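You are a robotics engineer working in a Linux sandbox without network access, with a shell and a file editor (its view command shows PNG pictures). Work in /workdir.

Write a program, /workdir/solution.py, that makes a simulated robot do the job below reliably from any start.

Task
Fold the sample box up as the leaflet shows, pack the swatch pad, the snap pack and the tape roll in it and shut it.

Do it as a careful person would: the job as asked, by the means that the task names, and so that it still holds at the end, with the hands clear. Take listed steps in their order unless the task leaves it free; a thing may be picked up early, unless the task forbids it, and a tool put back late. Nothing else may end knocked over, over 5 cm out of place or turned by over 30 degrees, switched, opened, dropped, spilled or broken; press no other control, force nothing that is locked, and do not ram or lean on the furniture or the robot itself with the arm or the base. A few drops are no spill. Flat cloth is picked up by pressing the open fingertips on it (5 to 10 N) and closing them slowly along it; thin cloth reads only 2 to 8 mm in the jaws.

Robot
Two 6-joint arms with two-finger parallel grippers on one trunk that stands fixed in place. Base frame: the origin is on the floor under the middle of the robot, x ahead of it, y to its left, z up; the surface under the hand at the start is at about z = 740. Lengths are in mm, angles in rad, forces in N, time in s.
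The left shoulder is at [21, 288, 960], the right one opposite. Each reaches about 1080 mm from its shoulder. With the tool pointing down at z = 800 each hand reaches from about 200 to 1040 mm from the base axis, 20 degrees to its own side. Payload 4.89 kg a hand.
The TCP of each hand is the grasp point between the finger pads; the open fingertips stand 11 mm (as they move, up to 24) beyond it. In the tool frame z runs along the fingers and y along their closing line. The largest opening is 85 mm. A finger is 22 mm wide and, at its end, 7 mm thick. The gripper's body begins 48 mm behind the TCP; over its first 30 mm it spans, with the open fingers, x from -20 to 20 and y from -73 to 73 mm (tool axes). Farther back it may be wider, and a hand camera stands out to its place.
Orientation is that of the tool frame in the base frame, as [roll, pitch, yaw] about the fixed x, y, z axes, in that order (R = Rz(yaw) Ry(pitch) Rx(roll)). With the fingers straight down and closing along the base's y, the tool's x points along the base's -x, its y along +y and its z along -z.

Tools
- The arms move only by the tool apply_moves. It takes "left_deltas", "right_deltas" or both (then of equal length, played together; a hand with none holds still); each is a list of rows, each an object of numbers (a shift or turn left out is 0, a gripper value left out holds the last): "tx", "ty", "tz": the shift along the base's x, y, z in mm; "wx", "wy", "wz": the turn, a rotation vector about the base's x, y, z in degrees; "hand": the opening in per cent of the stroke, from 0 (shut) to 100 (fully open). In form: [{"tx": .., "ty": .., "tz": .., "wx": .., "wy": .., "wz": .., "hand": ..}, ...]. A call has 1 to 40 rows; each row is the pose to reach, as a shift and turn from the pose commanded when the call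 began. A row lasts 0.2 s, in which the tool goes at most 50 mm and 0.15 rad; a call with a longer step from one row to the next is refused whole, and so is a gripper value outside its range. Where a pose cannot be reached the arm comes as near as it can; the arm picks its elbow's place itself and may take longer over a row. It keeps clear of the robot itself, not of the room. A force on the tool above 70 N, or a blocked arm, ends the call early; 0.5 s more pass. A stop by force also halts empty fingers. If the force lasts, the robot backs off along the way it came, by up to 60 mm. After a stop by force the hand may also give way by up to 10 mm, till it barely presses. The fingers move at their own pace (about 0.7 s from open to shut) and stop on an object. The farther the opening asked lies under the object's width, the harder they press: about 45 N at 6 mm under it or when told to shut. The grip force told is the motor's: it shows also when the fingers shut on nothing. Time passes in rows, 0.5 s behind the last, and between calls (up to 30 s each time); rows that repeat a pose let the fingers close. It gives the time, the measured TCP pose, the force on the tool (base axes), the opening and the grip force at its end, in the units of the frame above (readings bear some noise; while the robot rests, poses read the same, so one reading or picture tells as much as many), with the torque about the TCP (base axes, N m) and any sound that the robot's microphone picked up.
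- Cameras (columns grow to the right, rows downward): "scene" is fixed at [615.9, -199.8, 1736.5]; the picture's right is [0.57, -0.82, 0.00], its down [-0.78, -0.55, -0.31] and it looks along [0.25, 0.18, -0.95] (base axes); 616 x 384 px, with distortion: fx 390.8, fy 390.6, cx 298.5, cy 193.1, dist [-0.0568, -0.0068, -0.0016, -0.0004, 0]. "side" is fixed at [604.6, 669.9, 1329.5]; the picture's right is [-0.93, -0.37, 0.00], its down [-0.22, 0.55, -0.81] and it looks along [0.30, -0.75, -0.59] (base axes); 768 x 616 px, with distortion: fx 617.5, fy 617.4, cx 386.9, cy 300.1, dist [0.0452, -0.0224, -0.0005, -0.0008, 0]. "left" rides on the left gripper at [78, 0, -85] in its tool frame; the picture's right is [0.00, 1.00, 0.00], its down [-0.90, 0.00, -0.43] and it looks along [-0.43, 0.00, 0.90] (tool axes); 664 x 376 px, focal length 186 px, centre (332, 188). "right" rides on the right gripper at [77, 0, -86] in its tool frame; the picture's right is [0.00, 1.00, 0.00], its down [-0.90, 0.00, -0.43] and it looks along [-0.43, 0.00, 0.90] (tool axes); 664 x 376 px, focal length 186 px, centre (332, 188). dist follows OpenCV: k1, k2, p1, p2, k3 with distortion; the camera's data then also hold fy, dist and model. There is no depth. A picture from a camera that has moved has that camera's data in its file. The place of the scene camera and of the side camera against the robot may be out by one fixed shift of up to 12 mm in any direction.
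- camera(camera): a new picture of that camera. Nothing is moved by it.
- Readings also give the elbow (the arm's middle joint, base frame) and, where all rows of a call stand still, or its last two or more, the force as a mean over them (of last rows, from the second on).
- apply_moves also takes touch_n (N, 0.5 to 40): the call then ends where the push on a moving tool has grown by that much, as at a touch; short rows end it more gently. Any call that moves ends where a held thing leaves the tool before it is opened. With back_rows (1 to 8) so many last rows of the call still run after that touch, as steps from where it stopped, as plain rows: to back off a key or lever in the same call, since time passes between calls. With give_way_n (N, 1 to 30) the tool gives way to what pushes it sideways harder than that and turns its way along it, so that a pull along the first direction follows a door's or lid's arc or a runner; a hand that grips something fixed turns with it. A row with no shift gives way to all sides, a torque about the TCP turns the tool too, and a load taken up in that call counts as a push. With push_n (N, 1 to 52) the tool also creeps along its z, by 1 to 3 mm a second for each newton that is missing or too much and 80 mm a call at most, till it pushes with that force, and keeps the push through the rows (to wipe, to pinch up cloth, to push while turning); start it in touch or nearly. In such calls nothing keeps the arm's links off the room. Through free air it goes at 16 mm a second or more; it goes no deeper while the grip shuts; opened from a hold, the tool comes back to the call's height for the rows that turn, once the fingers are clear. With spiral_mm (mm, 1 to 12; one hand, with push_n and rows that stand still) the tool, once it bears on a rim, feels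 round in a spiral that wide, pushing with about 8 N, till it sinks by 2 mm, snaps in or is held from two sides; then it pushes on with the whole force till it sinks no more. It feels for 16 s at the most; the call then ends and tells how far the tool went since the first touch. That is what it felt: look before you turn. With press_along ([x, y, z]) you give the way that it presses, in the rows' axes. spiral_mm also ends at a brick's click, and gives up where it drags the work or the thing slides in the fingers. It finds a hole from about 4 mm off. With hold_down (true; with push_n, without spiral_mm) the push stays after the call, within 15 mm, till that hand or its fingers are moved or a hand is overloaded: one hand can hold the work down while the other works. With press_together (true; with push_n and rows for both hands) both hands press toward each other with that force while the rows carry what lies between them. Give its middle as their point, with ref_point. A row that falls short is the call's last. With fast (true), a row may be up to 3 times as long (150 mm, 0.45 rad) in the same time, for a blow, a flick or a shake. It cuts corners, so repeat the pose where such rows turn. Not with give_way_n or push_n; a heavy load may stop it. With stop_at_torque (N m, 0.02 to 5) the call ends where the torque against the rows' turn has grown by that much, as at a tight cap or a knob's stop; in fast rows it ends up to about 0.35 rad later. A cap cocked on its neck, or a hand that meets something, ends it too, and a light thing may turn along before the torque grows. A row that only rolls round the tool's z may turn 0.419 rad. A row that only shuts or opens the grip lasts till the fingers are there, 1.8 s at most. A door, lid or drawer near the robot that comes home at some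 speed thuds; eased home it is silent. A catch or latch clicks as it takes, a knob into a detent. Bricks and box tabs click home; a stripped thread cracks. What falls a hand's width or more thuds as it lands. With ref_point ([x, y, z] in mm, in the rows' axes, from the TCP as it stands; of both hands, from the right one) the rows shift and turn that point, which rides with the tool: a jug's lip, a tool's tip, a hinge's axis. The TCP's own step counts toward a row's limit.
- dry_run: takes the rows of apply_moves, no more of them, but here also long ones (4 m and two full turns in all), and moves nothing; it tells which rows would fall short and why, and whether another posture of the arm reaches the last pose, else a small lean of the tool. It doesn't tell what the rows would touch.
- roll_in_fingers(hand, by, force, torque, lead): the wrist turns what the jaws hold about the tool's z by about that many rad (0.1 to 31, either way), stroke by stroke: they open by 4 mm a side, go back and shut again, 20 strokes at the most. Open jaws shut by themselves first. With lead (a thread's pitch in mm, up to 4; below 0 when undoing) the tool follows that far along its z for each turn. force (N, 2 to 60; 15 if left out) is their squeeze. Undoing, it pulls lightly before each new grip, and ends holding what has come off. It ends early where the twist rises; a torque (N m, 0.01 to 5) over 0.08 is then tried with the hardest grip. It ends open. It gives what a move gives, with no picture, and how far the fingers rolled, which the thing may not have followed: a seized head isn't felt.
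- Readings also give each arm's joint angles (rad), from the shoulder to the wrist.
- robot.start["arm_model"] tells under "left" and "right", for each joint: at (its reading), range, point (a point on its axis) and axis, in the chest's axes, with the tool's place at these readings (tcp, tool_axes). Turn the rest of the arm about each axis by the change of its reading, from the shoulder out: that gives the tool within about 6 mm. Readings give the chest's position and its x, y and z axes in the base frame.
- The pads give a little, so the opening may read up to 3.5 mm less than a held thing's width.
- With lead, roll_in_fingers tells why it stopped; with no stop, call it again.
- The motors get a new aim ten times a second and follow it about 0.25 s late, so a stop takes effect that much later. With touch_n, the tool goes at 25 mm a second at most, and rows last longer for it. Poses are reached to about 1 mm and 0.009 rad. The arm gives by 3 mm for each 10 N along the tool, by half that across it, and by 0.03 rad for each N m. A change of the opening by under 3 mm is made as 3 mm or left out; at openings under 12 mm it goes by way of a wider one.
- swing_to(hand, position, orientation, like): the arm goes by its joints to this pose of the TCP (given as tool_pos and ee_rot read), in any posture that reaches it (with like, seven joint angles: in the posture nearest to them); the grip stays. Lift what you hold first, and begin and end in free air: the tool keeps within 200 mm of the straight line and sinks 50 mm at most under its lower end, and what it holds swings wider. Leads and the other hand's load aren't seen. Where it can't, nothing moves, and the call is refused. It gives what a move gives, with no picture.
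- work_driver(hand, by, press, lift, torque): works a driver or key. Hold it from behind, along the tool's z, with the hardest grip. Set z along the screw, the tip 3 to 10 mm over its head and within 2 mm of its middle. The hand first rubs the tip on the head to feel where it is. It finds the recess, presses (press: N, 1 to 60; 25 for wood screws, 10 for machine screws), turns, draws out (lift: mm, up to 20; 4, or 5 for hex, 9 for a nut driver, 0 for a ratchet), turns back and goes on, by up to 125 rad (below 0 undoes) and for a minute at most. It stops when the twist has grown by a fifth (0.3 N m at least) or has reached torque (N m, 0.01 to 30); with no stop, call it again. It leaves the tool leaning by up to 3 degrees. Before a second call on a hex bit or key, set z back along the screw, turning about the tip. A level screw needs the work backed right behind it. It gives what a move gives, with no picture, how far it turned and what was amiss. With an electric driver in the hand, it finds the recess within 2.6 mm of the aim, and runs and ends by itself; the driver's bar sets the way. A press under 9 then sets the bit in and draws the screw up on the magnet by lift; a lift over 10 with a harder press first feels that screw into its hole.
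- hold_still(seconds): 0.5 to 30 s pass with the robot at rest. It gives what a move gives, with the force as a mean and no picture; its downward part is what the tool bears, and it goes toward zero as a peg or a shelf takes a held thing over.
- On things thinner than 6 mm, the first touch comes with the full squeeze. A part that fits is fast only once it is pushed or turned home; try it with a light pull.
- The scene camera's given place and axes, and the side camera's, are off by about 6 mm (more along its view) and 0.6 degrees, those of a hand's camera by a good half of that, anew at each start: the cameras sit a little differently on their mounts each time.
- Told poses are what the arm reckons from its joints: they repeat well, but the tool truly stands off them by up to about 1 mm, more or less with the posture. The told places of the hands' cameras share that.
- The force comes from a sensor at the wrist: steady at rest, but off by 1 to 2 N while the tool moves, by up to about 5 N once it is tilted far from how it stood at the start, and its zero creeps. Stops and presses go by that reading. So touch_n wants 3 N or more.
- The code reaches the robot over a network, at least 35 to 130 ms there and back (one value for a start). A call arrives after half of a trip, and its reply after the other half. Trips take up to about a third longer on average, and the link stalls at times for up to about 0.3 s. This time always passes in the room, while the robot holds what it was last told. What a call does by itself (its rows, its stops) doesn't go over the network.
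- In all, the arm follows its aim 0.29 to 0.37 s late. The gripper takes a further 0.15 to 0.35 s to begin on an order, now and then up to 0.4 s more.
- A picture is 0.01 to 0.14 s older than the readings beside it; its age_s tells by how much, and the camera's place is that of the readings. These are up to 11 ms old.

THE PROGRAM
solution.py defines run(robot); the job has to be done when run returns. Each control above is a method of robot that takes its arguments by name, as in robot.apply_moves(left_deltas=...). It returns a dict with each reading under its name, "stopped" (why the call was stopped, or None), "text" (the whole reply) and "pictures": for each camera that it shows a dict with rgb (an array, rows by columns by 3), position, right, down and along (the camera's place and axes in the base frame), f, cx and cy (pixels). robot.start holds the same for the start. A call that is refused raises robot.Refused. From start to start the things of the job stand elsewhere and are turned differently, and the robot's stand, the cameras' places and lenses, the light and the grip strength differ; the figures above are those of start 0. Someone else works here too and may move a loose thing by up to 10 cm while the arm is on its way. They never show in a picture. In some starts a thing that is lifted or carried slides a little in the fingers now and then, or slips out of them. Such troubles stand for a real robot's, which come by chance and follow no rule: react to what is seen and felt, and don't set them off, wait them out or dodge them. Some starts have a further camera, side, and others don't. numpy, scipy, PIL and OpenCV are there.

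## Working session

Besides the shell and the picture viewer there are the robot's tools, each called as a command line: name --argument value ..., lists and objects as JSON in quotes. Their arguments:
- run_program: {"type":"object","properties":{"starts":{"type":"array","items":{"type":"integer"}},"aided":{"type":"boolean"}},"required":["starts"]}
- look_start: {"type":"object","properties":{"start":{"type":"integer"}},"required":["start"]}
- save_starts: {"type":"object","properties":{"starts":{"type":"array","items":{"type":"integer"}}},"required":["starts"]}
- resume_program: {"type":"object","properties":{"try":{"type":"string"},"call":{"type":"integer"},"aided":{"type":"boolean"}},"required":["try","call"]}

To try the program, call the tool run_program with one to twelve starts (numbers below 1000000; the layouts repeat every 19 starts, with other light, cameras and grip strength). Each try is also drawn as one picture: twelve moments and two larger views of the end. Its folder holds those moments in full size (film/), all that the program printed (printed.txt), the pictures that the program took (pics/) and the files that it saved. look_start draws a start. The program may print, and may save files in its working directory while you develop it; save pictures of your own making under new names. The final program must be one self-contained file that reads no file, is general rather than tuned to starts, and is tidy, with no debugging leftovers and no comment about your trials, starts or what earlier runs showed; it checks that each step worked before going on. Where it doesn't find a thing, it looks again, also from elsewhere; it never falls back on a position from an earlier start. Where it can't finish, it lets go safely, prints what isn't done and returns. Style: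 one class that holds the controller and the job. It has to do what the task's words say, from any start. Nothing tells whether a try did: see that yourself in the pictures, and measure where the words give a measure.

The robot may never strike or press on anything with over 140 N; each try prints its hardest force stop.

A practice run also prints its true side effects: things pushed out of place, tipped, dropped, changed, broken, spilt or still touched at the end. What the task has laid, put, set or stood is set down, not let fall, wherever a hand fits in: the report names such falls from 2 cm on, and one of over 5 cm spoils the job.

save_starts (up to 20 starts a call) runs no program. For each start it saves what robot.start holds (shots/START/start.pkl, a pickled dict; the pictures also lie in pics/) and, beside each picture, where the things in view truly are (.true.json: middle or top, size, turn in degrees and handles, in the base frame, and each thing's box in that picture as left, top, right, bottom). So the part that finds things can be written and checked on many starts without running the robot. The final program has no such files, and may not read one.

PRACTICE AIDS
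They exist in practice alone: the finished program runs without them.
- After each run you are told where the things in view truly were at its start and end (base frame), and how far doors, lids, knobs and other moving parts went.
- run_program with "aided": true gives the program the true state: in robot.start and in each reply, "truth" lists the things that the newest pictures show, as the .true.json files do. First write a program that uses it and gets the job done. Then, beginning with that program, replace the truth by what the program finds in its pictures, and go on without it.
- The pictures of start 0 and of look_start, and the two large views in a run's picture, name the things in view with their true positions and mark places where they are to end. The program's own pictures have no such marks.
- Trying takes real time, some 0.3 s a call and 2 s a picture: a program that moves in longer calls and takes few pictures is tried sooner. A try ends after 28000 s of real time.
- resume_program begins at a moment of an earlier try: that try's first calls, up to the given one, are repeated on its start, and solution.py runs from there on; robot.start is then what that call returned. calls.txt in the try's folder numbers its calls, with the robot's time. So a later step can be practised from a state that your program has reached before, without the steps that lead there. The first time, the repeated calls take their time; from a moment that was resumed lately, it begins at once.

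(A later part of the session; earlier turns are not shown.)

```bash
cd /workdir && wc -l core.py && sed -n 1,380p core.py
```

```text
1099 core.py
import itertools
import re
from types import SimpleNamespace

import cv2
import numpy as np
from scipy.spatial import cKDTree
from scipy.spatial.transform import Rotation as Rot

X, Y, Z = np.eye(3)
HANDS = ('left', 'right')
JOINTS = [0, 1, 3, 4, 5, 6]
TABLE = 740.0
CELL = 2.0
GRID = np.stack(np.meshgrid(np.arange(300, 1300, CELL), np.arange(-850, 750, CELL), 0, indexing='ij'), -1)[:, :, 0]
UPRIGHT = Rot.from_matrix(np.diag([-1.0, 1.0, -1.0]))


def sin(a):
    return np.sin(np.radians(a))


def cos(a):
    return np.cos(np.radians(a))


def vec(*a):
    return np.array(a, float)


def unit(v):
    return v / np.linalg.norm(v)


def tip_length(gap):
    """How far the fingertips stand beyond the TCP at this opening."""
    return np.sqrt(57.0 ** 2 - (gap / 2 - 5.9) ** 2) - 32.7


def make_arm(model, chest):
    """The kinematic chain of one arm, in the base frame."""
    at, limits, point, axis = (np.array(model[key], float)[JOINTS] for key in ('at', 'range', 'point', 'axis'))
    return SimpleNamespace(at=at, range=limits, point=point + chest, axis=np.array([unit(a) for a in axis]),
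                           tcp=np.array(model['tcp']) + chest, turn=Rot.from_matrix(np.array(model['tool_axes']).T).as_matrix())


def forward(arm, q):
    """The tool's place and turn at these joint angles, and the joints' points and axes."""
    r, t, points, axes = np.eye(3), np.zeros(3), [], []
    for p, a, turn in zip(arm.point, arm.axis, Rot.from_rotvec(arm.axis * (q - arm.at)[:, None]).as_matrix()):
        points.append(r @ p + t)
        axes.append(r @ a)
        r, t = r @ turn, t + r @ (p - turn @ p)
    return r @ arm.tcp + t, r @ arm.turn, np.array(points), np.array(axes)


def inverse(arm, pose, q):
    """Joint angles near q that reach the pose, or None."""
    for _ in range(25):
        p, r, points, axes = forward(arm, q)
        error = np.r_[pose[0] - p, 300 * (pose[1] * Rot.from_matrix(r.T)).as_rotvec()]
        if np.linalg.norm(error) < 0.3:
            return q if np.all((q > arm.range[:, 0] + 0.03) & (q < arm.range[:, 1] - 0.03)) else None
        jac = np.vstack([np.cross(axes, p - points).T, 300 * axes.T])
        change = np.linalg.solve(jac.T @ jac + 4 * np.eye(6), jac.T @ error)
        q = q + change * min(1.0, 0.3 / np.abs(change).max())
    return None


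def arm_spheres(arm, q, gap, loaded=False):
    """Spheres that enclose the arm and its load, as rows of x, y, z, radius."""
    p, r, points, _ = forward(arm, q)
    end, half = tip_length(gap), gap / 2
    hand = [(x, s * y, z, size) for s in (-1, 1) for x, y, z, size in
            [(sx, half + 3, end - depth, 7) for sx in (-5, 5) for depth in (7, 19)] +
            [(0, half + 9, end - 35, 15), (0, 26 + half * 0.65, end - 52, 17), (0, 46 + half * 0.2, -50, 20),
             (0, 46 + half * 0.2, -70, 20), (0, 15 + half * 0.2, -42, 20)]]
    hand += [(89, 0, -104, 30), (55, 0, -108, 14)] + [(0, 0, z, 43) for z in range(-90, -276, -37)]
    hand += [(x, y, end - 2, 10) for x in (-36, -12, 12, 36) for y in (-18, 0, 18) if loaded]
    hand = np.array(hand, float)
    hand[:, :3] = hand[:, :3] @ r.T + p
    elbow, first, second, third = points[2], points[3], points[4], p - 242 * r[:, 2]
    links = [np.linspace(second + 0.2 * (second - third), third, 4), np.linspace(first + 0.15 * (first - second), second, 5),
             np.linspace(elbow, first, 10)]
    return np.vstack([hand] + [np.c_[link, np.full(len(link), 46.0)] for link in links])


def clearance(a, b):
    return (np.linalg.norm(a[:, None, :3] - b[None, :, :3], axis=2) - a[:, None, 3] - b[None, :, 3]).min()


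def mirrored(half):
    return half + [(-x, y) for x, y in half[::-1]]


# The flat blank: for each panel its parent, a point of its crease, the way it runs from there, and its outline.
PANELS = {'base': (None, (0, 0), Y, mirrored([(86.5, -81.5), (86.5, 81.5)])),
          'front wall': ('base', (0, -81.5), -Y, mirrored([(87.5, -132.6), (87.5, -81.5)])),
          'wall top': ('front wall', (0, -132.6), -Y, mirrored([(83, -139.3), (83, -132.6)])),
          'inner wall': ('wall top', (0, -139.3), -Y,
                         mirrored([(31, -186.5), (33, -189.5), (61, -189.5), (63, -186.5), (80, -186.5), (83, -139.3)])),
          'back wall': ('base', (0, 81.5), Y, mirrored([(86, 81.5), (86, 132.6)])),
          'lid': ('back wall', (0, 132.6), Y, mirrored([(82, 132.6), (82, 285.7)])),
          'flap': ('lid', (0, 285.7), Y, mirrored([(76, 285.7), (64.7, 327.3)]))}
for _s in (-1, 1):
    for _name, _parent, _crease, _out, _outline in [
            (('side', _s), 'base', (86.5, 0), _s * X, [(86.5, -78), (136.5, -78), (136.5, 78), (86.5, 78)]),
            (('wing', _s), 'lid', (82, 0), _s * X, [(82, 139), (95, 143.3), (109.8, 159.1), (123.8, 185), (123.8, 262), (82, 278.3)])] + [
            (('ear', _s, t), ('side', _s), (0, t * 78.2), t * Y,
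             [(88, t * 78.2), (134.5, t * 78.2), (134.5, t * 116.8), (124.7, t * 136.8), (88, t * 136.8)][::t]) for t in (-1, 1)]:
        PANELS[_name] = (_parent, (_s * _crease[0], _crease[1]), _out, [(_s * x, y) for x, y in _outline][::_s])


def panel_frames(folds):
    """Turn and shift that take each panel from the flat blank to its place at these crease angles."""
    frames = {None: (np.eye(3), np.zeros(3))}
    for name, (parent, crease, out, _) in PANELS.items():
        r, t = frames[parent]
        a, pivot = folds.get(name, 0), vec(*crease, 1.5)
        turn = np.eye(3) + (cos(a) - 1) * (np.outer(out, out) + np.outer(Z, Z)) + sin(a) * (np.outer(Z, out) - np.outer(out, Z))
        frames[name] = (r @ turn, t + r @ (pivot - turn @ pivot))
    return frames


def rim_points(spacing=6.0):
    """Points along the outlines of all panels: panel number, place and outward direction in the flat blank."""
    found = []
    for number, (_, _, _, outline) in enumerate(PANELS.values()):
        for a, b in zip(np.array(outline), np.roll(outline, -1, axis=0)):
            n = int(np.linalg.norm(b - a) / spacing)
            found += [(number, vec(*(a + (b - a) * (k + 0.5) / n), 1.5), np.cross(unit(vec(*(b - a), 0)), Z)) for k in range(n)]
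    return [np.array(column) for column in zip(*found)]


RIM = rim_points()

# Length and width of each thing, and where it is to lie in the box.
THINGS = {'swatch pad': (84, 48, (-31, -12)), 'snap pack': (62, 44, (32, -26)), 'tape roll': (50, 50, (31, 37))}

# The outermost places at which fingertips come down beside the blank.
WORK_SPOTS = np.array([(172, -8, 0), (160, 224, 0), (140, -135, 0), (135, 135, 0), (0, -225, 0), (0, 367, 0)], float)


def box_axes(yaw):
    """Columns: across the box away from the robot, along it toward the lid, up."""
    return np.column_stack([vec(cos(yaw), sin(yaw), 0) * np.sign(cos(yaw)), vec(-sin(yaw), cos(yaw), 0), Z])


def rim_places(place, folds):
    """The outline points in the base frame, and how each one's panel is turned."""
    frames, axes = panel_frames(folds), box_axes(place[2])
    r, t = (np.array([frames[name][i] for name in PANELS])[RIM[0]] for i in (0, 1))
    return (np.einsum('nij,nj->ni', r, RIM[1]) + t) @ axes.T + vec(*place[:2], TABLE), axes @ r


def sample(image, pixels):
    return cv2.remap(image, np.clip(pixels, -9, 9999).astype(np.float32), None, cv2.INTER_LINEAR)


def make_view(picture, mount, spheres):
    """One picture with its camera; colours are taken relative to those of the table."""
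    view = SimpleNamespace()
    view.picture = picture
    view.size = picture['rgb'].shape[:2]
    view.matrix = np.array([[picture['f'], 0, picture['cx']], [0, picture.get('fy', picture['f']), picture['cy']], [0, 0, 1.0]])
    view.dist = np.array(picture.get('dist', np.zeros(5)), float)
    remount(view, mount)
    pixels = np.indices(view.size)[::-1].reshape(2, -1).T.astype(np.float32)
    rays = np.c_[cv2.undistortPoints(pixels[:, None], view.matrix, view.dist)[:, 0], np.ones(len(pixels))] @ view.axes.T
    rays = (rays / np.linalg.norm(rays, axis=1)[:, None]).reshape(*view.size, 3).astype(np.float32)
    centres, radii = spheres[:, :3] - view.position, spheres[:, 3] + 3
    square = (centres ** 2).sum(1) - radii ** 2
    hidden = (rays[::2, ::2] @ centres[square > 900].T.astype(np.float32) > np.sqrt(square[square > 900])).any(2)
    view.free = cv2.resize(1 - hidden.astype(np.float32), view.size[::-1])
    view.ground = view.position + rays * ((TABLE - view.position[2]) / np.minimum(rays[..., 2:], -1e-3))
    rgb = picture['rgb'].astype(np.float32) + 4
    middle = rgb[(np.abs(view.ground[..., :2] - (770, -50)) < (170, 480)).all(2) & (view.free > 0)]
    if len(middle) < 100:
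        raise RuntimeError('the table is not in the picture')
    level = np.percentile(middle[:, 2], 85)
    table = middle[middle[:, 2] > 0.72 * level]
    table = table[table.max(1) <= max(250, np.percentile(table.max(1), 5))]
    view.rgb = rgb / np.median(table / table[:, 2:], axis=0) / np.float32(level)
    view.red, view.green, view.blue = np.log(cv2.GaussianBlur(view.rgb, (0, 0), 0.8)).transpose(2, 0, 1)
    warmth = view.red - view.blue
    view.card = ((warmth > 0.36) & (view.red - view.green > 0.2 * warmth) & (view.red > -1.7)).astype(np.float32)
    return view


def remount(view, mount):
    """Corrects the camera by a shift (mm) and a turn (degrees) in its own axes, and for its blur of borders (pixels)."""
    axes = np.column_stack([view.picture[k] for k in ('right', 'down', 'along')])
    view.position = np.array(view.picture['position']) + axes @ mount[:3]
    view.axes = axes @ Rot.from_rotvec(mount[3:6], degrees=True).as_matrix()
    view.swell = mount[6]


def project(view, points):
    d = (points - view.position) @ view.axes
    x, y = (d[..., i] / np.maximum(d[..., 2], 5) for i in (0, 1))
    k1, k2, p1, p2, k3 = view.dist
    r = x * x + y * y
    g = 1 + r * (k1 + r * (k2 + r * k3))
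    x, y = x * g + 2 * p1 * x * y + p2 * (r + 2 * x * x), y * g + p1 * (r + 2 * y * y) + 2 * p2 * x * y
    return np.stack([x, y], -1) * view.matrix.diagonal()[:2] + view.matrix[:2, 2] - 0.5


def ground_plan(view, image, z):
    """The image as a map of the level plane at height z, on GRID."""
    return sample(image, project(view, GRID + Z * z))


def silhouette(view, place, folds):
    mask, frames, axes = np.zeros(view.size, np.uint8), panel_frames(folds), box_axes(place[2])
    for name, (_, _, _, outline) in PANELS.items():
        r, t = frames[name]
        corners = (np.array([(x, y, z) for x, y in outline for z in (0, 3)]) @ r.T + t) @ axes.T + vec(*place[:2], TABLE)
        cv2.fillConvexPoly(mask, cv2.convexHull(np.round(project(view, corners) * 16).astype(np.int32)), 1, shift=4)
    return mask.astype(np.float32)


def agreement(view, place, folds):
    """How many more pixels within the box's outline show card than do not."""
    return (silhouette(view, place, folds) * (2 * view.card - 1) * view.free).sum()


def rim_pixels(view, place, folds):
    """Where the panels' outlines show: pixels, outward directions and distances."""
    points, r = rim_places(place, folds)
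    pixels = project(view, points)
    along, out, face = (project(view, points + np.einsum('nij,nj->ni', r, d)) - pixels
                        for d in (np.cross(Z, RIM[2]), RIM[2], 0 * RIM[2] + 1.5 * Z))
    normal = along[:, ::-1] * (1, -1) / (np.linalg.norm(along, axis=1)[:, None] + 1e-9)
    normal *= np.where((normal * out).sum(1) < 0, -1, 1)[:, None]
    return pixels + normal * (np.abs((normal * face).sum(1))[:, None] + view.swell), normal


def match_rim(view, place, folds, reach):
    """Finds the card's border near the expected one: point numbers, pixels, directions, and how many were sought."""
    pixels, normal = rim_pixels(view, place, folds)
    def along(image, steps):
        return sample(image, pixels[:, None] + normal[:, None] * np.asarray(steps)[None, :, None])
    sought = (along(silhouette(view, place, folds), [2.5, 4]).max(1) < 0.3) & (along(view.free, [-4, 0, 4]).min(1) > 0.99)
    steps = np.arange(-reach - 3, reach + 3.1, 0.5)
    colour, card = along(view.rgb, steps), along(view.card, steps)
    slope = np.linalg.norm(colour[:, 8:-4] - colour[:, 4:-8], axis=2)
    score = slope * (card[:, :-12] + card[:, 2:-10] > 0.7) * (card[:, 12:] < 0.5) * (along(view.free, steps[12:]) > 0.5)
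    best, steps = score.argmax(1), steps[6:-6]
    weight = np.maximum(slope - 0.5 * score.max(1)[:, None], 0) * (np.abs(steps - steps[best][:, None]) <= 1.5)
    offset = (weight * steps).sum(1) / (weight.sum(1) + 1e-9)
    found = np.flatnonzero(sought & (score.max(1) > 0.1))
    return found, (pixels + normal * offset[:, None])[found], normal[found], sought.sum()


def free_room(view):
    """How far each place of GRID is from anything that is not bare table."""
    rough = cv2.morphologyEx(np.dstack([view.red, view.blue]), cv2.MORPH_GRADIENT, np.ones((3, 3))).max(2)
    bare = (rough < 0.12) & (view.green > -0.7) & (np.abs(view.red - view.blue) < 0.2)
    return CELL * cv2.distanceTransform((ground_plan(view, bare * view.free, TABLE) > 0.5).astype(np.uint8), cv2.DIST_L2, 5)


def spot_thing(view, name, near=None):
    """Middle of the top and direction of the length of a thing, or None."""
    length, width, _ = THINGS[name]
    greenish, bluish = view.green - view.red, view.blue - view.green
    colour = {'swatch pad': np.minimum.reduce([bluish - 0.09, 0.15 - abs(greenish - 0.3 * bluish), -0.25 - view.green]),
              'snap pack': -bluish - 2 * abs(greenish) - 0.11,
              'tape roll': greenish - np.maximum(0.22, bluish)}[name]
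    colour = ground_plan(view, np.where((view.free > 0) & (view.green > -2.2), colour, -0.1), TABLE + 19)
    mask = (colour > 0).astype(np.uint8)
    mask &= cv2.boxFilter(mask, -1, (3, 3), normalize=False) > 2
    if name == 'snap pack':
        mask = cv2.dilate(mask, np.ones((15, 15))) & (colour > -0.055)
    count, groups = cv2.connectedComponents(cv2.dilate(mask, np.ones((9, 9))))
    best = (1.0, None)
    for group in range(1, count):
        upper = cv2.convexHull(GRID[(groups == group) & (mask > 0)][:, :2].astype(np.float32))
        lower = upper + (upper - view.position[:2]) * 19 / (view.position[2] - TABLE - 19)
        area, without_sides = cv2.intersectConvexConvex(upper, lower.astype(np.float32)) if len(upper) > 2 else (0, None)
        for outline in [upper, without_sides] if area > 0 else [upper]:
            middle, size, angle = cv2.minAreaRect(outline)
            misfit = np.hypot(max(size) - length, min(size) - width) / 30
            misfit += 0 if near is None else np.linalg.norm(middle - near[:2]) / 1000
            if misfit < best[0] and 450 < middle[0] < 1150:
                best = (misfit, (vec(*middle, TABLE + 19), angle + 90 * (size[1] > size[0])))
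    return best[1]


class Job:
    def __init__(self, robot):
        self.robot = robot
        self.now = robot.start
        self.aim = {h: self.measured(h) for h in HANDS}
        self.arms = {h: make_arm(self.now['arm_model'][h], np.array(self.now['chest position'])) for h in HANDS}
        self.mounts = {camera: np.zeros(7) for camera in (*HANDS, 'scene', 'side')}
        self.fixed_cameras = [camera for camera in ('scene', 'side') if camera in self.now['pictures']]
        self.carrier = None
        self.clicks = 0
        self.folds = {}
        self.things = {}
        self.set_box(vec(750, 0, 0))

    # Moving. Places are in the box's frame unless they are whole poses.

    def call(self, name, **args):
        reply = getattr(self.robot, name)(**args)
        if name != 'camera':
            self.now = reply
        self.clicks += str(reply.get('heard')).count('click')
        return reply

    def measured(self, hand):
        return (np.array(self.now[hand + '_tool_pos'], float), Rot.from_euler('xyz', self.now[hand + '_ee_rot']))

    def set_box(self, place):
        self.place, self.origin, self.axes = place, vec(*place[:2], TABLE), box_axes(place[2])
        self.back, self.front = HANDS if self.axes[1, 1] > 0 else HANDS[::-1]

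    def local(self, point):
        return self.axes.T @ (point - self.origin)

    def pose(self, tip, camera, lean=0.0, toward=X, gap=0.0):
        """TCP pose for a fingertip centre in the box frame; the wrist leans toward a level direction."""
        turn = Rot.from_rotvec(np.cross(Z, toward) * np.radians(lean))
        z, x = self.axes @ turn.apply(-Z), self.axes @ turn.apply(camera)
        return (self.origin + self.axes @ tip - z * tip_length(gap), Rot.from_matrix(np.column_stack([x, np.cross(z, x), z])))

    def shifted(self, hand, shift):
        return (self.aim[hand][0] + self.axes @ shift, self.aim[hand][1])

    def force(self, hand):
        return self.axes.T @ self.now[hand + '_wrist_force']

    def tip(self, hand):
        p, r = self.measured(hand)
        return self.axes.T @ (p + r.apply(Z) * tip_length(min(self.now[hand + '_finger_gap'], 85)) - self.origin)

    def rows(self, paths, step=45.0, turn=0.14):
        """Cuts the hands' paths into rows that are played together."""
        rows = {h: [self.aim[h]] for h in paths}
        for i in range(max(map(len, paths.values()))):
            legs = {}
            for h, path in paths.items():
                (p0, r0), (p1, r1) = rows[h][-1], path[min(i, len(path) - 1)]
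                legs[h] = (p0, r0, p1 - p0, (r1 * r0.inv()).as_rotvec())
            n = max(1, *(int(np.ceil(max(np.linalg.norm(d) / step, np.linalg.norm(w) / turn) - 1e-6)) for _, _, d, w in legs.values()))
            for h, (p0, r0, d, w) in legs.items():
                rows[h] += [(p0 + d * k / n, Rot.from_rotvec(w * k / n) * r0) for k in range(1, n + 1)]
        return {h: r[1:] for h, r in rows.items()}

    def joints(self, hand):
        return np.array(self.now[hand + '_joint angles'])[JOINTS]

    def body(self, hand, joints, gap=0.0):
        return arm_spheres(self.arms[hand], joints, min(85.0, max(self.now[hand + '_finger_gap'], gap)), hand == self.carrier)

    def objection(self, rows, gaps, shy=False):
        """Why these rows must not be played, or None. Shy rows must keep off the box, too."""
        q = {h: self.joints(h) for h in HANDS}
        body = {h: self.body(h, q[h]) for h in HANDS}
        box = np.c_[rim_places(self.place, self.folds)[0], np.full(len(RIM[0]), 6.0)]
        least = min(4.0, clearance(*body.values()) - 1)
        for i in range(len(next(iter(rows.values())))):
            for h in rows:
                q[h] = inverse(self.arms[h], rows[h][i], q[h])
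                if q[h] is None:
                    return 'a pose is out of reach of the %s arm' % h
                body[h] = self.body(h, q[h], gaps.get(h, 0))
                if shy and clearance(body[h], box) < 0:
                    return 'the box is in the way'
            if clearance(*body.values()) < least:
                return 'the arms would come too close'
        return None

    def play(self, paths, step=45.0, turn=0.14, gaps=None, rest=0, **options):
        """Moves the hands along their paths; False if that ended at a touch."""
        gaps = gaps or {}
        paths = {h: p if isinstance(p, list) else [p] for h, p in paths.items()}
        for h in gaps:
            paths.setdefault(h, [self.aim[h]])
```

```bash
cd /workdir && sed -n 380,740p core.py
```

```text
            paths.setdefault(h, [self.aim[h]])
        rows = {h: r + r[-1:] * rest for h, r in self.rows(paths, step, turn).items()}
        objection = self.objection(rows, gaps)
        if objection:
            raise RuntimeError(objection)
        first, count = 0, len(next(iter(rows.values())))
        while first < count:
            args, last = {}, min(first + 40, count)
            for h in rows:
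                p0, r0 = self.aim[h]
                grip = {'hand': float(np.clip(gaps[h] / 0.85, 0, 100))} if h in gaps else {}
                deltas = [np.r_[p - p0, (r * r0.inv()).as_rotvec(degrees=True)] for p, r in rows[h][first:last]]
                args[h + '_deltas'] = [dict(zip(('tx', 'ty', 'tz', 'wx', 'wy', 'wz'), map(float, d)), **grip) for d in deltas]
            stop = self.call('apply_moves', **args, **options)['stopped']
            short = any('reach' in key or 'short' in key for key in self.now)
            for h in rows:
                self.aim[h] = self.measured(h) if short or stop or 'push_n' in options else rows[h][last - 1]
            if stop and 'as much as was asked' in stop:
                return False
            if stop and 'left the tool' in stop and self.carrier:
                self.carrier = None
                raise RuntimeError('it slipped out of the hand')
            if short or stop and 'left the tool' not in stop:
                raise RuntimeError('a move ended early')
            row = re.search(r'row (\d+)', stop or '')
            first = first + max(1, int(row.group(1)) - 1) if row else last
        return True

    def own(self, hand):
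        return Y if hand == self.back else -Y

    def home(self, hand, point):
        """The level direction from a point of the base frame toward the hand's shoulder."""
        return unit(self.axes.T @ (vec(60, 420 if hand == 'left' else -420, point[2]) - point))

    def within_reach(self, hand, pose):
        """A pose near the hand, drawn toward the shoulder if the arm does not stretch so far."""
        if inverse(self.arms[hand], pose, self.joints(hand)) is None:
            return (pose[0] + 60 * self.axes @ self.home(hand, pose[0]), pose[1])
        return pose

    def route(self, hand, pose, gaps, height):
        """The lowest way to above the pose that keeps off the box and the other arm, or None."""
        def raised(p, level, x=None, y=None):
            place = self.local(p[0])
            place = vec(place[0] if x is None else x, place[1] if y is None else y, max(place[2], level + 24))
            return (self.origin + self.axes @ place, p[1])
        here, side = self.aim[hand], self.own(hand)[1]
        for level in (height, 150, 215):
            start, end = self.within_reach(hand, raised(here, level)), raised(pose, level)
            ways = [[start, end]] + [[raised(p, level, y=side * max(aside, side * self.local(p[0])[1])) for p in (start, end)]
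                                     for aside in (140, 200, 280, 380)]
            if hand == self.carrier:
                ways = [[start, end], [start, raised((start[0], end[1]), level, x=170), raised(pose, level, x=170, y=115)]]
            for a, b, *rest in ways:
                for turning in ([], [((a[0] + b[0]) / 2, UPRIGHT)]):
                    way = [start, a, *turning, b, *rest, end]
                    rows = self.rows({hand: way})[hand][len(self.rows({hand: [start]})[hand]):]
                    if not self.objection({hand: rows}, gaps, shy=True):
                        return way
        return None

    def approachable(self, hand, path):
        """Whether the hand can come down to this path and follow it, off the box and with reach to spare."""
        way = self.route(hand, path[0], {}, 60)
        if not way:
            return False
        point, turn = way[-1]
        beyond = (point - 10 * self.axes @ self.home(hand, point), turn)
        return not self.objection(self.rows({hand: way + [beyond] + path}), {}, shy=True)

    def travel(self, hand, pose, gap=None, height=75.0):
        """Goes to the pose from above."""
        gaps = {} if gap is None else {hand: gap}
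        way = self.route(hand, pose, gaps, height)
        if not way:
            raise RuntimeError('there is no free way for the %s arm' % hand)
        if np.linalg.norm(way[0][0] - self.aim[hand][0]) > 1:
            self.play({hand: way[0]}, step=15 if hand == self.carrier else 45)
        self.play({hand: way[1:]}, gaps=gaps)
        if way[-1][0][2] > pose[0][2] + 0.1 and not self.play({hand: pose}, step=5, touch_n=12):
            raise RuntimeError('something is in the way of the %s hand' % hand)

    def travel_to_any(self, hand, poses, gap=None, height=75.0):
        self.travel(hand, next((pose for pose in poses if self.approachable(hand, [pose])), poses[0]), gap, height)

    def stand_by(self, hand, distance=200):
        """Goes to where the hand's camera overlooks the box."""
        self.travel(hand, self.pose(self.own(hand) * distance + vec(25, 0, 130), -X))

    def retreat(self, hand):
        place = vec(400, 400 if hand == 'left' else -400, TABLE + 200)
        if np.linalg.norm(self.aim[hand][0] - place) > 10:
            self.travel(hand, (place, UPRIGHT))

    def lift_off(self, hand, height=70):
        self.play({hand: self.within_reach(hand, self.shifted(hand, Z * height))})
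        self.aim[hand] = self.measured(hand)

    def press(self, hand, force, shift=vec(0, 0, 0)):
        self.play({hand: self.shifted(hand, shift)}, step=1.5, rest=3, push_n=force, hold_down=True, press_along=[0, 0, -1])

    def feel(self, hand, pose, step=1.5):
        """Creeps toward the pose; tells whether the hand met something twice at the same place."""
        last = None
        while not self.play({hand: pose}, step=step, touch_n=5):
            if last is not None and np.linalg.norm(self.aim[hand][0] - last) < 1.2:
                return True
            last = self.aim[hand][0]
        return False

    # Seeing

    def view(self, camera):
        self.call('hold_still', seconds=0.5)
        picture = self.call('camera', camera=camera)['pictures'][camera]
        return make_view(picture, self.mounts[camera], np.vstack([self.body(h, self.joints(h)) for h in HANDS]))

    def search_box(self, view, span=40, folds=None):
        """The place at which the box's shape best covers the card in the picture."""
        seen = ground_plan(view, (2 * view.card - 1) * view.free, TABLE)[::2, ::2]
        best = (-np.inf, None)
        for yaw in self.place[2] + np.arange(-span, span + 1, 4):
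            shape = ground_plan(view, silhouette(view, vec(780, -50, yaw), folds or self.folds), TABLE)[::2, ::2]
            halo = cv2.dilate(shape, np.ones((9, 9)))
            column, row, width, height = cv2.boundingRect((halo > 0).astype(np.uint8))
            scores = cv2.matchTemplate(seen, (2 * shape - halo)[row:row + height, column:column + width], cv2.TM_CCORR)
            _, score, _, (j, i) = cv2.minMaxLoc(scores / halo.sum())
            if score > best[0]:
                best = (score, vec(780 + (i - row) * 2 * CELL, -50 + (j - column) * 2 * CELL, yaw))
        return best

    def fit(self, views, place, new={}, mount=None):
        """Fits the box to its border in the views; returns its place, its folds, the camera's mount and the share of the border found."""
        names = {**self.folds, **new}
        guess = np.r_[place, list(names.values()), [] if mount is None else mount]
        doubt = np.r_[30, 30, 10, [1.0 if name in self.folds else 3.0 for name in names], [] if mount is None else [3, 3, 5, 0.3, 0.3, 0.3, 0.5]]
        def unpack(p):
            for view in views if mount is not None else []:
                remount(view, p[-7:])
            return p[:3], dict(zip(names, p[3:]))
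        def misses(p):
            state = unpack(p)
            return np.concatenate([((rim_pixels(v, *state)[0][found] - pixels) * normal).sum(1) for v, (found, pixels, normal, _) in zip(views, matches)])
        p = guess
        for reach in (10, 6, 3, 2):
            matches = [match_rim(view, *unpack(p), reach) for view in views]
            for _ in range(2):
                miss = misses(p)
                slopes = np.array([(misses(p + 0.01 * e) - miss) / 0.01 for e in np.eye(len(p))])
                weighted = slopes / (1 + (miss / (reach / 4)) ** 2) * (np.abs(slopes).max(0) < 30)
                p = p - np.linalg.solve(weighted @ slopes.T + np.diag(doubt ** -2.0), weighted @ miss + (p - guess) / doubt ** 2)
        return (*unpack(p), p[-7:], (np.abs(misses(p)) < 1).sum() / max(40, sum(m[3] for m in matches)))

    def find_edge(self, view, slopes):
        """The table's front edge as x at y = 0 and its slope."""
        ys, xs = np.arange(-450, 400, 10.0), np.arange(440, 740, 1.0)
        pixels = project(view, np.stack(np.broadcast_arrays(xs, ys[:, None], TABLE), -1))
        blue, usable = sample(view.rgb[..., 2], pixels), sample(view.free * (1 - silhouette(view, self.place, self.folds)), pixels) > 0.9
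        rise = np.clip(blue[:, 8:] - blue[:, :-8], 0, None) * usable[:, 8:] * usable[:, :-8] * (blue[:, :-8] < 0.7)
        columns = np.clip(np.arange(rise.shape[1]) + np.round(slopes[:, None, None] * ys[:, None]).astype(int), 0, rise.shape[1] - 1)
        scores = rise[np.arange(len(ys))[:, None], columns].mean(1)
        i, j = np.unravel_index(scores.argmax(), scores.shape)
        if scores[i, j] < 0.05:
            raise RuntimeError("the table's edge is not to be seen")
        return xs[j + 4], slopes[i]

    def locate(self, camera, leeway=np.inf, new={}):
        """Measures the box anew, and the angles of its new folds."""
        view, folds = self.view(camera), {**self.folds, **new}
        fits = [self.fit([view], self.place, new)]
        if fits[0][-1] < 0.6:
            fits.append(self.fit([view], self.search_box(view, folds=folds)[1], new))
        place, angles, _, share = max(fits, key=lambda fit: fit[-1])
        if share < 0.5:
            raise RuntimeError('the box does not look as it should')
        if any(agreement(view, place, {**angles, name: 0}) > agreement(view, place, angles) + 50 for name in new):
            raise RuntimeError('a fold has not taken')
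        moved = np.linalg.norm((place - self.place) * (1, 1, 2))
        self.set_box(place)
        self.folds.update({name: angles[name] for name in new})
        if moved > leeway:
            raise RuntimeError('the box has moved')
        return view

    def calibrate(self, hand):
        """Finds how the hand's camera sits on its mount from several views of the flat blank."""
        views = []
        for camera, tip, lean in ((Y, (-30, 30, 150), 0), (-X, (40, 70, 130), 15), (-Y, (-30, 110, 90), 0)):
            self.travel(hand, self.pose(vec(*tip), camera, lean, -X), gap=85)
            views.append(self.view(hand))
        self.stand_by(hand)
        views.append(self.view(hand))
        place, _, mount, share = self.fit(views, self.search_box(views[1])[1], mount=np.zeros(7))
        if share < 0.75:
            raise RuntimeError('the blank does not look as it should')
        self.mounts[hand] = mount
        self.set_box(place)

    def looks(self):
        """Views of the table: from the fixed cameras, then from the hands at one place after another."""
        for hand in HANDS:
            self.retreat(hand)
        for camera in self.fixed_cameras:
            yield self.view(camera)
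        for x, y in ((720, 100), (750, 350), (700, 550)):
            for hand, side in zip(HANDS, (1, -1)):
                self.travel(hand, (vec(x, side * y, TABLE + 220), UPRIGHT), gap=85)
                view = self.view(hand)
                self.retreat(hand)
                yield view

    def survey(self):
        """Finds the box, the table's edge and the things roughly."""
        for view in self.looks():
            score, place = self.search_box(view, 40 if self.folds else 180)
            if score > 0.55:
                self.set_box(self.fit([view], place, mount=np.zeros(7))[0])
                self.edge, self.seen = self.find_edge(view, np.arange(-0.25, 0.25, 0.004)), view
                self.things = {name: spot_thing(view, name) or self.things.get(name) for name in THINGS}
                return
        raise RuntimeError('the box is not to be seen')

    def find(self, name):
        """Brings a hand over the thing and measures it from there; returns that hand."""
        looks = self.looks()
        for aside in itertools.cycle((0, 50, -50)):
            for _ in range(4):
                if not self.things[name]:
                    break
                spot = self.things[name][0]
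                hand, idle = HANDS if spot[1] > 0 else HANDS[::-1]
                home = self.home(hand, spot)
                above = self.local(spot) + Z * 75 + np.cross(home, Z) * aside
                self.retreat(idle)
                self.travel_to_any(hand, [self.pose(above + home * back, home, lean, home)
                                          for back, lean in ((-45, 0), (-5, 0), (15, 15), (35, 30), (100, 35))]
                                   + [self.pose(above + home * 30 + Z * 90, home)], gap=85)
                self.things[name] = spot_thing(self.view(hand), name, spot)
                if self.things[name] and np.linalg.norm(self.things[name][0] - spot) < 25:
                    return hand
            view = next(looks, None)
            if view is None:
                raise RuntimeError('the %s is not to be seen' % name)
            self.things[name] = spot_thing(view, name)

    # Setting the blank right

    def depth(self, point):
        """How far a point of the base frame lies behind the table's edge."""
        return point[..., 0] - self.edge[0] - self.edge[1] * point[..., 1]

    def berth(self):
        """The place at which the box lies along the table's edge, in good reach of both arms."""
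        x, slope = self.edge
        y, yaw = -80 * np.sign(self.axes[1, 1]), -np.degrees(np.arctan(slope))
        return vec(x + slope * y + 100, y, yaw + 180 * round((self.place[2] - yaw) / 180))

    def berthed(self):
        return np.linalg.norm((self.berth() - self.place) * (1, 0.5, 4)) < 9

    def make_room(self):
        """Puts aside the things that lie where the blank is to slide or where the fingers are to work."""
        for _ in range(6):
            self.survey()
            goal = self.berth()
            needed = [rim_places(self.place + (goal - self.place) * share, self.folds)[0] for share in np.linspace(0.2, 1, 9)]
            needed = cKDTree(np.vstack(needed + [WORK_SPOTS @ box_axes(goal[2]).T + goal])[:, :2])
            name = next((n for n, seen in self.things.items() if seen and not self.inside(seen[0])
                         and needed.query(seen[0][:2])[0] < THINGS[n][0] / 2 + 25), None)
            if not name:
                return
            depth = self.depth(GRID)
            room = np.where((depth > 60) & (depth < 330) & (GRID[..., 0] < 920), np.minimum(free_room(self.seen), 85), 0)[::4, ::4].ravel()
            spots = GRID[::4, ::4].reshape(-1, 3)
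            room = np.minimum(room, needed.query(spots[:, :2], distance_upper_bound=150)[0] - 25)
            spot = spots[np.argmax(room - 0.1 * np.linalg.norm((spots - self.things[name][0])[:, :2], axis=1))]
            self.take(self.find(name), name)
            camera = self.axes.T @ self.aim[self.carrier][1].apply(X)
            self.carry(name, self.local(spot)[:2], [unit(camera * (1, 1, 0)), -X], 36)
            self.release()
        raise RuntimeError('there is no room on the table')

    def drag(self, goal):
        """Slides the blank to a new place under two fingertips; the one with the longer way presses harder."""
        turn = Rot.from_rotvec(-Y * np.radians(15)) * UPRIGHT
        on_table = [y for y in range(160, 251, 10) if self.depth(self.origin + self.axes[:, 1] * y) > 40]
        reach = {self.front: -20 if self.folds else -55, self.back: max(on_table, default=160)}
        def at(hand, share, h):
            x, y, yaw = self.place + (goal - self.place) * share
            return (vec(x - reach[hand] * sin(yaw), y + reach[hand] * cos(yaw), TABLE + h) - turn.apply(vec(11, 0, 24)), turn)
        depth, way = {}, {h: np.linalg.norm(at(h, 1, 0)[0] - at(h, 0, 0)[0]) for h in HANDS}
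        longest = max(way.values())
        self.stand_by(self.back, 300)
        for hand in (self.front, self.back):
            self.travel(hand, at(hand, 0, 12), gap=0)
            self.feel(hand, at(hand, 0, -5))
            depth[hand] = self.aim[hand][0][2] - at(hand, 0, 0)[0][2] - 4 - 5 * way[hand] / longest
        self.play({h: at(h, 0, depth[h]) for h in HANDS}, step=2)
        score, place = self.search_box(self.view('scene'))
        if score > 0.25 and np.linalg.norm((place - self.place) * (1, 1, 2)) > 40:
            raise RuntimeError('the blank has been moved')
        self.play({h: [at(h, share, depth[h]) for share in np.linspace(0, 1 + 5 / longest, 6)] for h in HANDS}, step=10, rest=1)
        self.play({h: [at(h, 1, 8), at(h, 1, 130)] for h in HANDS}, step=25)
        self.set_box(goal)

    def square_up(self):
        """Brings the blank to its berth by the front hand's camera."""
        for _ in range(6):
            self.stand_by(self.front)
            self.locate(self.front)
            if self.depth(self.origin) < 140:
                self.travel(self.front, self.pose(vec(-50, -250, 130), -X))
                self.edge = self.find_edge(self.view(self.front), vec(self.edge[1]))
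            if self.berthed():
                return
            self.drag(self.berth())
        raise RuntimeError('the blank does not slide')

    def set_up(self):
        self.make_room()
        if not self.berthed():
            self.drag(self.berth())
        for hand, idle in ((self.back, self.front), (self.front, self.back)):
            self.stand_by(idle, 330)
            self.calibrate(hand)
        self.square_up()

    # Folding

    def pin(self, hand, x, y, against):
        """Pins the card to the table, braced against a push in the given direction, and measures where it lies."""
        side = self.own(hand)
        def at(z):
            return self.pose(vec(x, y, z) + 11 * (cos(36) * -side + sin(36) * Z), -side, 36, side)
        self.travel(hand, at(9), gap=0)
        self.play({hand: at(-5)}, step=2, touch_n=5)
        self.press(hand, 35)
        self.press(hand, 35, np.clip(0.25 * (self.force(hand) - 6 * against), -5, 5) * (1, 1, 0))
        self.locate(self.front if hand == self.back else self.back, leeway=12)

    def pin_wall(self):
        """Pins the box down by the top of its front wall."""
        def at(z):
            return self.pose(vec(0, -82 + 11 * cos(28), z + 11 * sin(28)), -Y, 28, -Y)
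        self.travel(self.front, at(62), gap=0)
        if self.play({self.front: at(42)}, step=2, touch_n=5):
            raise RuntimeError('the front wall is not where it should be')
        self.press(self.front, 28)

    def peel(self, hand, crease, out, length, camera, upto, press=3.5, clear=12):
        """Lifts a flat panel by friction on its edge, in small stages while the crease begins to yield."""
        def at(r, h):
            return self.pose(crease + out * (r + 11) + Z * h, camera)
        def lifted(a):
            r = edge - np.interp(a, [10, 38], [5, press])
            return at(r * cos(a), floor + r * sin(a))
        self.travel(hand, at(length + clear, 6), gap=0)
        for _ in range(8):
            self.play({hand: at(length + 8, 6)}, step=10)
            self.play({hand: at(length + 8, -4)}, step=1.5, touch_n=4)
```

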